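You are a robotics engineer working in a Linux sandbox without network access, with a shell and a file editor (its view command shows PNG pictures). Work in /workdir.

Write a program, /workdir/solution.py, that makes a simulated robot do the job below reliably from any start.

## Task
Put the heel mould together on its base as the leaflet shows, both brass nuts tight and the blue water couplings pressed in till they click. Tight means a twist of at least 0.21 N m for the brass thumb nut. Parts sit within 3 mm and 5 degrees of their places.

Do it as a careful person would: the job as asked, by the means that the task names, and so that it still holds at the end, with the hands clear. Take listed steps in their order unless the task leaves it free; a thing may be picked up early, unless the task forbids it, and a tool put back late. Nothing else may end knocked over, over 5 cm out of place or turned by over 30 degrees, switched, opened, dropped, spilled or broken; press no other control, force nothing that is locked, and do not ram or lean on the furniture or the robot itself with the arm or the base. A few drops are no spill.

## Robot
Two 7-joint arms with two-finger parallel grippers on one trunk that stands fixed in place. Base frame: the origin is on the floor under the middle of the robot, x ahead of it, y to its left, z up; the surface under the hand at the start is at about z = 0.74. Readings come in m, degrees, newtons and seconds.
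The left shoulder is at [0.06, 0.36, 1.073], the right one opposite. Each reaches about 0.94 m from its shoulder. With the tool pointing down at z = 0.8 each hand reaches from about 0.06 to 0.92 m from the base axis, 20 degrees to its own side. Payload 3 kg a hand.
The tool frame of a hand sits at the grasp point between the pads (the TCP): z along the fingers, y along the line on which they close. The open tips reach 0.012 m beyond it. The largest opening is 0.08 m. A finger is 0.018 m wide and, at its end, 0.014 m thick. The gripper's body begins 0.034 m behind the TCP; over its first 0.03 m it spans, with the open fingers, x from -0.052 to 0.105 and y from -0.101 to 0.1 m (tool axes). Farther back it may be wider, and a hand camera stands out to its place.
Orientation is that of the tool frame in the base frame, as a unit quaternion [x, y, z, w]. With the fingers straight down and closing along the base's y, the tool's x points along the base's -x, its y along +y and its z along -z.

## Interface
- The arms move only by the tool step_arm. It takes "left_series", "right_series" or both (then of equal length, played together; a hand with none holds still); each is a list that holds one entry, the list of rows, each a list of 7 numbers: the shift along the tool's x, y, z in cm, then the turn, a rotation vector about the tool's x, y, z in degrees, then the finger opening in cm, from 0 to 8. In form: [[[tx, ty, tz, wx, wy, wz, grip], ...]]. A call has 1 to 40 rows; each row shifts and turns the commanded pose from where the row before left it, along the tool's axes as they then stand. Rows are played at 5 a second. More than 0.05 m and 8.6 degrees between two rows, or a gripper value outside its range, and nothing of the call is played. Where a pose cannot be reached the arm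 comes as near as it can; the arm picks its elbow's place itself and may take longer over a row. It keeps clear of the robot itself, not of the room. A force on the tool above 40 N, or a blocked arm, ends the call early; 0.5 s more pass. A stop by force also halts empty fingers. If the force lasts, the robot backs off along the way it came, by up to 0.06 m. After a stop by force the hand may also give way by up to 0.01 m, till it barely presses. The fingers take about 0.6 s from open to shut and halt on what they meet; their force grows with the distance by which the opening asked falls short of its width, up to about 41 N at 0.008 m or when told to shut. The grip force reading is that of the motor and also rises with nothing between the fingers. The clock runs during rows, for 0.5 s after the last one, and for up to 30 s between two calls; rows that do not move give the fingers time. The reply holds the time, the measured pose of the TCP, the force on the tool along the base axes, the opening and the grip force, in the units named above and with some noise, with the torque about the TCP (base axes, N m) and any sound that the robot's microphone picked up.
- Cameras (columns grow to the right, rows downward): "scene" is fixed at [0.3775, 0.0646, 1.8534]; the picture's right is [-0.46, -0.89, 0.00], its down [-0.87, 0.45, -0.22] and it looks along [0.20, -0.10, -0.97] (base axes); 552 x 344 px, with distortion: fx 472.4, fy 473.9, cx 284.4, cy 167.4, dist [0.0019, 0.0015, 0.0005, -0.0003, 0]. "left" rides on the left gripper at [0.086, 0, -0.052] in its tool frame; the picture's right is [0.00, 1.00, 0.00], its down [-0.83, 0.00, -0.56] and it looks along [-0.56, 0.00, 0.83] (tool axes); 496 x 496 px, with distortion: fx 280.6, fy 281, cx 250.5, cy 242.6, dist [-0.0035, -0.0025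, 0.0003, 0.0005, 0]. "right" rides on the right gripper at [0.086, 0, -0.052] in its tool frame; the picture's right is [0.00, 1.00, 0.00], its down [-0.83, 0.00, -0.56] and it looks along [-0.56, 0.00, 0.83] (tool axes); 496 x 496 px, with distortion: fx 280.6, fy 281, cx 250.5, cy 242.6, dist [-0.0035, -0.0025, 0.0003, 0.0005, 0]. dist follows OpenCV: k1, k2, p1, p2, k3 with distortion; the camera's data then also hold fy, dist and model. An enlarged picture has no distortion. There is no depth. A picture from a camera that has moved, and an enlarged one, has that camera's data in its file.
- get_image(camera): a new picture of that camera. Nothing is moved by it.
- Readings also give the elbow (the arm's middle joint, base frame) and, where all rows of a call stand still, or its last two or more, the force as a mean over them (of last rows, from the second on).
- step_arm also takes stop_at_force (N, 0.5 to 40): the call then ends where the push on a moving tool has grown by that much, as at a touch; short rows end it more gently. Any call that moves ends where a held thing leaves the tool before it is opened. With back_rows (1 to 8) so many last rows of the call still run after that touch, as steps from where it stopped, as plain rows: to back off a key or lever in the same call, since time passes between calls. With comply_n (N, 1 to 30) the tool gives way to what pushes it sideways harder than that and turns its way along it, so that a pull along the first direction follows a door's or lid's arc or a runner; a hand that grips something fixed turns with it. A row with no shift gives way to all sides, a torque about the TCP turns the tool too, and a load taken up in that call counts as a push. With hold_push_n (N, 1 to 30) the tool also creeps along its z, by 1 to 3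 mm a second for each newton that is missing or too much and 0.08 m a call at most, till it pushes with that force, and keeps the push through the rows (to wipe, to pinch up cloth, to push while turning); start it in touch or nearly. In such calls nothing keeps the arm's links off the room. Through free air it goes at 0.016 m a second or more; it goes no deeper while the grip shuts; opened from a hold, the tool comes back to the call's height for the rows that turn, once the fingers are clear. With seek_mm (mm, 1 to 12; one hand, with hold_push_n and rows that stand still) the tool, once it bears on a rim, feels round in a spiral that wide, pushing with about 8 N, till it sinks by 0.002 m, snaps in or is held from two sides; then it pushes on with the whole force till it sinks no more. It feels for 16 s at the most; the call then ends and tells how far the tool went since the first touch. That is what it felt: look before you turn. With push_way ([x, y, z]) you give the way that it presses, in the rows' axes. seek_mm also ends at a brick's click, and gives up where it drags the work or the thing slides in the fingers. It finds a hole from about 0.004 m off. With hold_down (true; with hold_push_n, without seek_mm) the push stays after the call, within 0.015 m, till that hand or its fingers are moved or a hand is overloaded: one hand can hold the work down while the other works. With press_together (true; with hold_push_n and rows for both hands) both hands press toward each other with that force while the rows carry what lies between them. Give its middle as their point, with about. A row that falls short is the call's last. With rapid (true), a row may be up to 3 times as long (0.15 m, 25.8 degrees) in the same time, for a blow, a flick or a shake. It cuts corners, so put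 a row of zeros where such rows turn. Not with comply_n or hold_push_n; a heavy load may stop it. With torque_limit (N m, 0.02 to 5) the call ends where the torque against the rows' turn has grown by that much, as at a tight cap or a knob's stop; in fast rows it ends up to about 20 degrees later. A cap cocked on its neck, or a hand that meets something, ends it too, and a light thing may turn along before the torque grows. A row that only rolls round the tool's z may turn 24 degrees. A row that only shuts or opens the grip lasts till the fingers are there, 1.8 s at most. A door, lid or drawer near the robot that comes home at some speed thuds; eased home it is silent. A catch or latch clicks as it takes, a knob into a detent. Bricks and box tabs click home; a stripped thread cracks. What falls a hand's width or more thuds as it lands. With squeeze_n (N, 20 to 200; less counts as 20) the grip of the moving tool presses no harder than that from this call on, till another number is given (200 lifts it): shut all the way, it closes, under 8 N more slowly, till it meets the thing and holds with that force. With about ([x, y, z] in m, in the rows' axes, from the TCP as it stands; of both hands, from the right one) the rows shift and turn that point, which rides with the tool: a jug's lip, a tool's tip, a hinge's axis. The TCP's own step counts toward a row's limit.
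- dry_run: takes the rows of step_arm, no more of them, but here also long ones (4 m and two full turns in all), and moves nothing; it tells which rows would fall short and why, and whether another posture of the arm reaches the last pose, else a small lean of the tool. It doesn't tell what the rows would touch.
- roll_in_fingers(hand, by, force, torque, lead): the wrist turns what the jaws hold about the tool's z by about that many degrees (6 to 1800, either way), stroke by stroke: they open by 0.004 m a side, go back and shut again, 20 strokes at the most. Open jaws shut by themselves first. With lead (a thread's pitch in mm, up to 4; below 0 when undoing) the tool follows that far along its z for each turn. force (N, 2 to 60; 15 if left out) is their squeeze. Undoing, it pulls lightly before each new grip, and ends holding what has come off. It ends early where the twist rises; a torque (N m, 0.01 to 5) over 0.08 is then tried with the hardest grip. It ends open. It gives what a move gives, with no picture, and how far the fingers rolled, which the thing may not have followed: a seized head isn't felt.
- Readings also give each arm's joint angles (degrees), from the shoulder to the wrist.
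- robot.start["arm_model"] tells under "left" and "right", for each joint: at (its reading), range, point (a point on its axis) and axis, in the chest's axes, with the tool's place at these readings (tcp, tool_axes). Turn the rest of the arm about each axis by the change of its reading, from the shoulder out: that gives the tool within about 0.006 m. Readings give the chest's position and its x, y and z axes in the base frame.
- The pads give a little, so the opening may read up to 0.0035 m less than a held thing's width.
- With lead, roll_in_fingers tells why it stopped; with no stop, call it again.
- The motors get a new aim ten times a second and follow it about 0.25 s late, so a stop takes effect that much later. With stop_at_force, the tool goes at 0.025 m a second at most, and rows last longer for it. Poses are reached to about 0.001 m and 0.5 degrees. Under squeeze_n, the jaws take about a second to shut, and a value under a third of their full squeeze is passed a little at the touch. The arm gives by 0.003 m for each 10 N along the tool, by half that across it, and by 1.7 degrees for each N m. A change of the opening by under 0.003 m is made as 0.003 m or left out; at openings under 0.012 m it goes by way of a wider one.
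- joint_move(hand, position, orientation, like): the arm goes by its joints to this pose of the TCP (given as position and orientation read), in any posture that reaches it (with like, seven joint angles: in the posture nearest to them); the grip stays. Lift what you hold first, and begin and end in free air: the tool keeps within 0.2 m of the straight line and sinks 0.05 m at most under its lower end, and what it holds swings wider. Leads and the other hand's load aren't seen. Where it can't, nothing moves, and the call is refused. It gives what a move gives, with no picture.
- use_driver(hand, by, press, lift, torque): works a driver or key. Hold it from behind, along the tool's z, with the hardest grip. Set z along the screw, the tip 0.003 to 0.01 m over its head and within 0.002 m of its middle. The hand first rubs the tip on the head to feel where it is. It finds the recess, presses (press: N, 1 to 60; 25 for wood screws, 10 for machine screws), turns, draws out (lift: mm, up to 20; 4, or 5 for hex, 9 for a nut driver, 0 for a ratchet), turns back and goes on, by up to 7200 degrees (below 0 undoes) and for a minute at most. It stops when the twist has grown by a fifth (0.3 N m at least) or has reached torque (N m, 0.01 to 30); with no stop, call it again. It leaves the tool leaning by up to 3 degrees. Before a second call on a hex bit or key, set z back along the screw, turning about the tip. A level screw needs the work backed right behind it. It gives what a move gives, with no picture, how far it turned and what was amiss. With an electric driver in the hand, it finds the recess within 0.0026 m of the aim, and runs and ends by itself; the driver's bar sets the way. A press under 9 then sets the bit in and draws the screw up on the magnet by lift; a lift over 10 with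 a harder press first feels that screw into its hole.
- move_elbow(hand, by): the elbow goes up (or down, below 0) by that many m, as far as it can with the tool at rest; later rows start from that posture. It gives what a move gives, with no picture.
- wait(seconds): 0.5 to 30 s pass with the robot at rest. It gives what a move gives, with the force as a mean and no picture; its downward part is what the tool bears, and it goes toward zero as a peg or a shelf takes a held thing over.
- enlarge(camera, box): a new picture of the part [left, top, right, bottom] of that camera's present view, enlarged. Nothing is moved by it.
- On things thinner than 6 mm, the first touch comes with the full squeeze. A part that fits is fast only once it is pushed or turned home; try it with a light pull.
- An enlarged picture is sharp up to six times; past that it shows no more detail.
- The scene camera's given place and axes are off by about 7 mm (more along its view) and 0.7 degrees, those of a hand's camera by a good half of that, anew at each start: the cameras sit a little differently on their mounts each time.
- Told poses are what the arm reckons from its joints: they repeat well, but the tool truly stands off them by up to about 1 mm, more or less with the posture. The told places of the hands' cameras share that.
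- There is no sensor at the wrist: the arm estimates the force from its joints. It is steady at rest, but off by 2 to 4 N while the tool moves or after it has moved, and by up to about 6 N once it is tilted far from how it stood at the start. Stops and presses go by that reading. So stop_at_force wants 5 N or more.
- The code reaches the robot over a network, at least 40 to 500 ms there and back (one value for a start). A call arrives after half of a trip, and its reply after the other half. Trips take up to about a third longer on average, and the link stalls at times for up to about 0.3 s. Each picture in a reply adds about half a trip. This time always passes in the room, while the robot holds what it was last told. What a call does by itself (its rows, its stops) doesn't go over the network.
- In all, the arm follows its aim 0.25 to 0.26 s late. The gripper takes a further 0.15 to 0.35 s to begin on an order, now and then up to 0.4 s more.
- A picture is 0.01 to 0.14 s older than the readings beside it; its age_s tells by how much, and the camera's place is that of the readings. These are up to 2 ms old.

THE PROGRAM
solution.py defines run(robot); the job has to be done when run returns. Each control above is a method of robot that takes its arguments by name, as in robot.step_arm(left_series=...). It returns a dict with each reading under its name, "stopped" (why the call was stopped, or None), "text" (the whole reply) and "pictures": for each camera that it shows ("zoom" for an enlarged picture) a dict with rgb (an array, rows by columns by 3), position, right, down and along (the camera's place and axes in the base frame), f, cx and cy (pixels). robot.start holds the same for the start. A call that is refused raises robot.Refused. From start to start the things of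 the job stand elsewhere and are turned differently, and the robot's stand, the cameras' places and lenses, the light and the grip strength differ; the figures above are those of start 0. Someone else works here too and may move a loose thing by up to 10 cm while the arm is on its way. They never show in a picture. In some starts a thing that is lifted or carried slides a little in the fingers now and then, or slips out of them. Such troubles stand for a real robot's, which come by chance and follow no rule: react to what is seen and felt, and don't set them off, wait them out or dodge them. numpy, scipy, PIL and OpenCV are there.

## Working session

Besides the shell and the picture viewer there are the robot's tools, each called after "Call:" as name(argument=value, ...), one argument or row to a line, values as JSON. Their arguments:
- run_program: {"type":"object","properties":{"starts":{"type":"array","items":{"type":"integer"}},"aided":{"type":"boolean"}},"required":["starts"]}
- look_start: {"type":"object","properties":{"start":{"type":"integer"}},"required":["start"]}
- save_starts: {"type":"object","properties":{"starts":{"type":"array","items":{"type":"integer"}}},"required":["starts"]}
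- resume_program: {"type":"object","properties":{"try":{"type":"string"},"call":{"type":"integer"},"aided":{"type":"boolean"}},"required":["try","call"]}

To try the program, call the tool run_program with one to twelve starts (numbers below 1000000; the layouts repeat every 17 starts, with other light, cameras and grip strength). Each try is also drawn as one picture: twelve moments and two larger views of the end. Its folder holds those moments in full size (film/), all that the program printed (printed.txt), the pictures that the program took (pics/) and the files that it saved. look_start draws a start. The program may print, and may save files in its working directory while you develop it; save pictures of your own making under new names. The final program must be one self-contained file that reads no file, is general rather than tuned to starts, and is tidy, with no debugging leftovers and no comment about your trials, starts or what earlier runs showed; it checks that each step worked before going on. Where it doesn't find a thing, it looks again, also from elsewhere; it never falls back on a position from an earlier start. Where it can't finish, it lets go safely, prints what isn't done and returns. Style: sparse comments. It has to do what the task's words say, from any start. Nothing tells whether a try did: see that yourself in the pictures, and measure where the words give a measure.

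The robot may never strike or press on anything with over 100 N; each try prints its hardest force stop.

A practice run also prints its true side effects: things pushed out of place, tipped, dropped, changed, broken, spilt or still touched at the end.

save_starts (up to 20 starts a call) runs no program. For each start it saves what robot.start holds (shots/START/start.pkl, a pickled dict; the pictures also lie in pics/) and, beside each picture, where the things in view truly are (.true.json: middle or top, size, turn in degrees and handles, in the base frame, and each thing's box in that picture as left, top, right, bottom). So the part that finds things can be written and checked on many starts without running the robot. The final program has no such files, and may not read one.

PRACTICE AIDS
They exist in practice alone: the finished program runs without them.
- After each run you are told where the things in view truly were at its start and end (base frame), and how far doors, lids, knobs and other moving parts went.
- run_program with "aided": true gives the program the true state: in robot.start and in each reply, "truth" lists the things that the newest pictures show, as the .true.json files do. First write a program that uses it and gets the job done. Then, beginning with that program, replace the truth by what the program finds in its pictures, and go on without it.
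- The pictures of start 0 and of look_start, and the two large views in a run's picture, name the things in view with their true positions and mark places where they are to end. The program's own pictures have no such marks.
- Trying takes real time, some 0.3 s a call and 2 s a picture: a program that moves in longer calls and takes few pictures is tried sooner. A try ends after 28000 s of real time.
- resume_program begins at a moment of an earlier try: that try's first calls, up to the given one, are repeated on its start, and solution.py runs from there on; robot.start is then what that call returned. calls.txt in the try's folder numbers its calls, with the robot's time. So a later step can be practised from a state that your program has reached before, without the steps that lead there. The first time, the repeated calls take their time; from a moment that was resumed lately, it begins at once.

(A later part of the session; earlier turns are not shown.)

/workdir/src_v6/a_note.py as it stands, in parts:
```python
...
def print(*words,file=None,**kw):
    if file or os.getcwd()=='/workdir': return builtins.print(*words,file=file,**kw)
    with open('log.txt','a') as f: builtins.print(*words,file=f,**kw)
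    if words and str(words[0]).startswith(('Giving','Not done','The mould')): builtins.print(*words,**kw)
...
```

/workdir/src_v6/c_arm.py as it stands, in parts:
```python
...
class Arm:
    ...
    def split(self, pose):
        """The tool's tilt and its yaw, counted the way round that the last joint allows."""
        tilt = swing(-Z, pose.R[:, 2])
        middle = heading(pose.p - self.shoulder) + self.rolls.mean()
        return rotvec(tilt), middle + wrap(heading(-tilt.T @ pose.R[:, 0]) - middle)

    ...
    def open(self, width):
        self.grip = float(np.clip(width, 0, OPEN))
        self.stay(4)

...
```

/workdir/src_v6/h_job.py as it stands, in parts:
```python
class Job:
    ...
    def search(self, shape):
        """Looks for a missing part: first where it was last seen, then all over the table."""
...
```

```bash
cd /workdir && head -3 runs/027_start3/printed.txt | cut -c1-200; cat runs/027_start3/calls.txt | cut -c1-170 | sed -n '12,20p;34,41p'
```

```text
start 0.0 sw -2 [  6. -16.   8. 142.   3.  54.  12.] ez 0.326 [0. 0. 0.] 0.0
go0 6.3 sw 1 [  24.    2.   10.  123.  -15.   44. -125.] ez 0.312 [-0.5 -0.2  0.1] 0.09
go1 14.7 sw 0 [ 26.   9.  -2. 112.   6.  57. 111.] ez 0.299 [-0.2  0.   0. ] 0.16
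12 31.3 s step_arm
13 32.2 s move_elbow
14 33.3 s step_arm
15 35.6 s step_arm
16 36.7 s step_arm
17 37.7 s move_elbow
18 38.8 s step_arm
19 41.6 s step_arm
20 43.4 s step_arm
34 87.5 s step_arm
35 90.8 s step_arm
36 91.8 s step_arm
37 94.1 s step_arm
38 95.2 s step_arm
39 101.0 s step_arm
40 106.1 s joint_move
41 107.2 s step_arm
```

View /workdir/runs/027_start3/film.png

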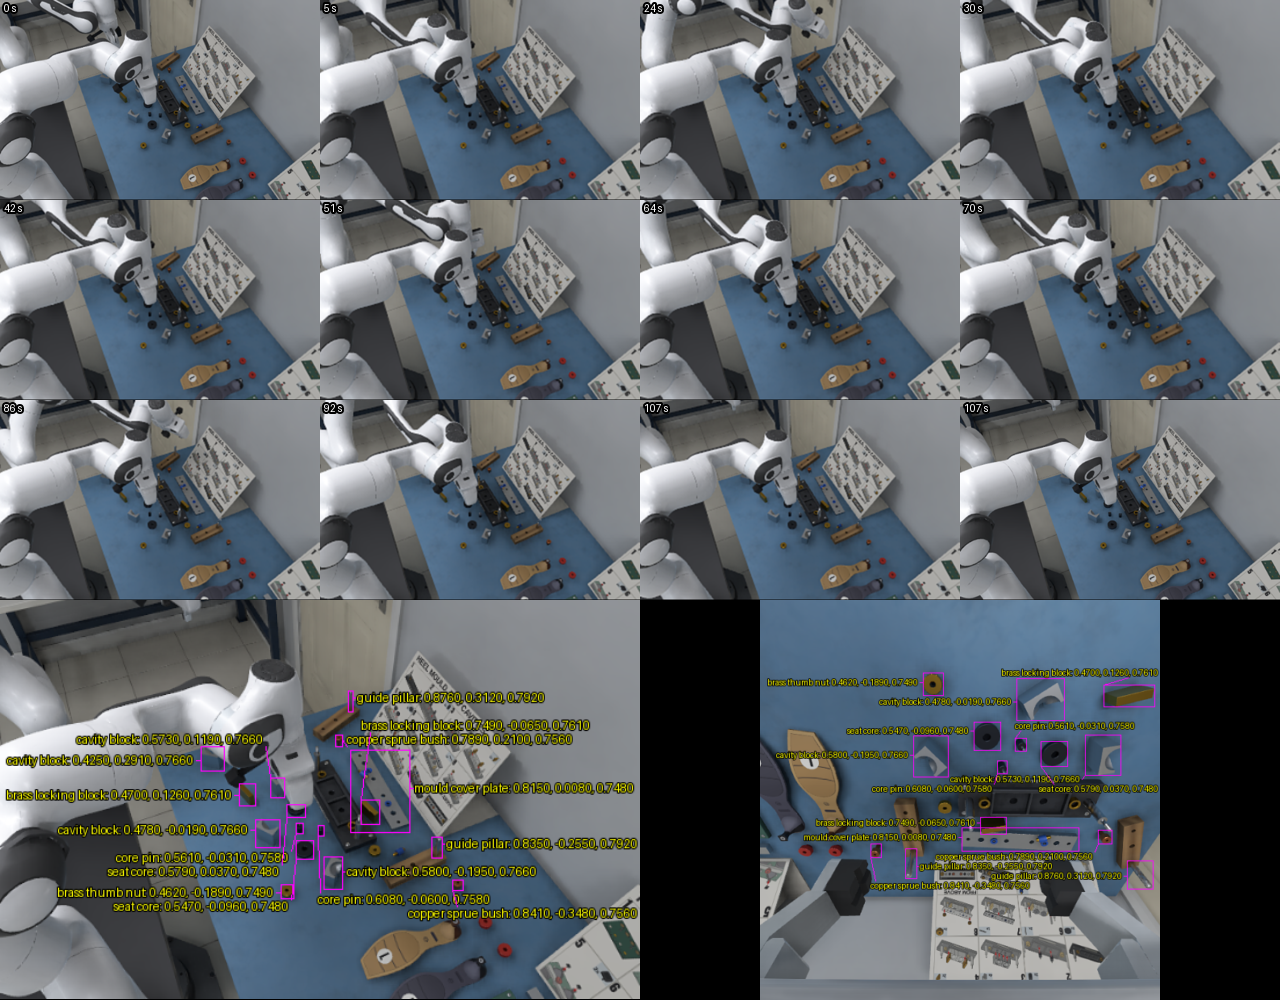

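```bash
cd /workdir; python3 - <<'E'
import re,glob,collections,numpy as np
C=collections.defaultdict(list);H=collections.defaultdict(list);S=collections.defaultdict(list)
for f in glob.glob('runs/026*/log.txt'):
    name=None
    for l in open(f):
        if l.startswith('=='): name=l.split()[1]
        m=re.search(r'confirm ([\d.]+) ([\d.]+) ([-\d.]+) ([\d.]+) ([\d.]+)',l)
        if m: C[name].append([float(x) for x in m.groups()])
        m=re.search(r'in hand ([\d.]+)',l)
        if m: H[name].append(float(m[1]))
        m=re.search(r'seated \[([^\]]+)\]',l)
        if m: S[name].append(max(map(float,m[1].split())))
        if l.startswith('calibrate'): print(re.sub(' +',' ',l.strip())[:140])
q=lambda a,p=(0,10,25,50):np.percentile(a,p).round(2) if len(a) else ''
for n in C:
    c=np.array(C[n]); print(n,len(c),'conf',q(c[:,0]),'shift',q(c[:,3],(50,75,90)),'hand',q(H[n]),'seat',q(S[n]))
E
```

```text
calibrate 20 20 [-1.5 0.7 -6.8 -5. 0.5 -1.1 -0.3 0.6 -0.1 1.8 -2.6 -2.5 -1.2 5.8
calibrate 20 20 [ -3. 1.1 -12.9 2.1 5. -6.3 -0.7 -0.2 -0.3 1. 3.7 0.8
calibrate 20 20 [-0.5 0.3 10.2 -5.8 0.8 1.5 0.5 0.2 0.4 -0.3 2.5 -9.3 -3.3 0.1
calibrate 20 20 [-1.1 -2.3 -3.4 -5. -1.2 11.6 0.3 0.5 0.1 -6.1 0.6 -9.5 -6.6 9.6
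calibrate 20 20 [ 3.6 0.6 -9.2 -2.8 0.3 -9.5 0.1 0.4 -0.4 -2.3 -0.5 2.2 2.1 2.9
calibrate 20 20 [-1.7 0.8 -2.8 -3.1 -0.4 -7. 0.3 0.4 0. -3.7 -0.1 5.6 0.6 2.8
calibrate 19 19 [-1.4 -1.2 -1.6 -0.5 0.1 -0.4 0.4 0.4 -0.1 -2.6 -2.4 -0.6 2.4 -3.1
calibrate 20 20 [-0.8 3.3 2.7 2.1 -4. 2.4 0.9 -0.2 0.1 -2.7 1.1 -1.8 -8.4 10.4
cover 24 conf [0.76 0.83 0.86 0.9 ] shift [0.75 1.51 1.78] hand [0.83 0.84 0.85 0.87] seat [0.76 0.78 0.8  0.82]
core 44 conf [0.   0.09 0.86 0.9 ] shift [1.38 3.22 6.17] hand [0.57 0.69 0.84 0.88] seat [0.46 0.86 0.87 0.89]
cavity 51 conf [0.03 0.78 0.86 0.91] shift [0.74 1.2  2.8 ] hand [0.73 0.86 0.88 0.91] seat [0.76 0.79 0.84 0.86]
locking 34 conf [0.08 0.3  0.81 0.94] shift [1.16 2.58 4.52] hand [0.92 0.93 0.94 0.95] seat [0.85 0.86 0.87 0.89]
seat 16 conf [0.86 0.88 0.89 0.91] shift [0.4  1.62 2.06] hand [0.85 0.9  0.91 0.92] seat [0.81 0.83 0.85 0.87]
guide 41 conf [0.32 0.61 0.67 0.76] shift [0.97 2.26 4.5 ] hand [0.69 0.72 0.76 0.82] seat [0.74 0.79 0.83 0.86]
thumb 18 conf [0.83 0.84 0.87 0.89] shift [0.92 1.38 1.75] hand [0.85 0.86 0.88 0.89] seat [0.8  0.83 0.84 0.85]
sprue 28 conf [0.66 0.91 0.92 0.93] shift [0.62 1.25 1.64] hand [0.83 0.85 0.87 0.89] seat [0.65 0.81 0.86 0.88]
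water 27 conf [0.45 0.79 0.86 0.87] shift [0.7  1.59 5.13] hand [0.62 0.87 0.88 0.89] seat [0.73 0.75 0.8  0.81]
pull 7 conf [0.82 0.84 0.87 0.89] shift [0.64 0.97 1.31] hand  seat 
```

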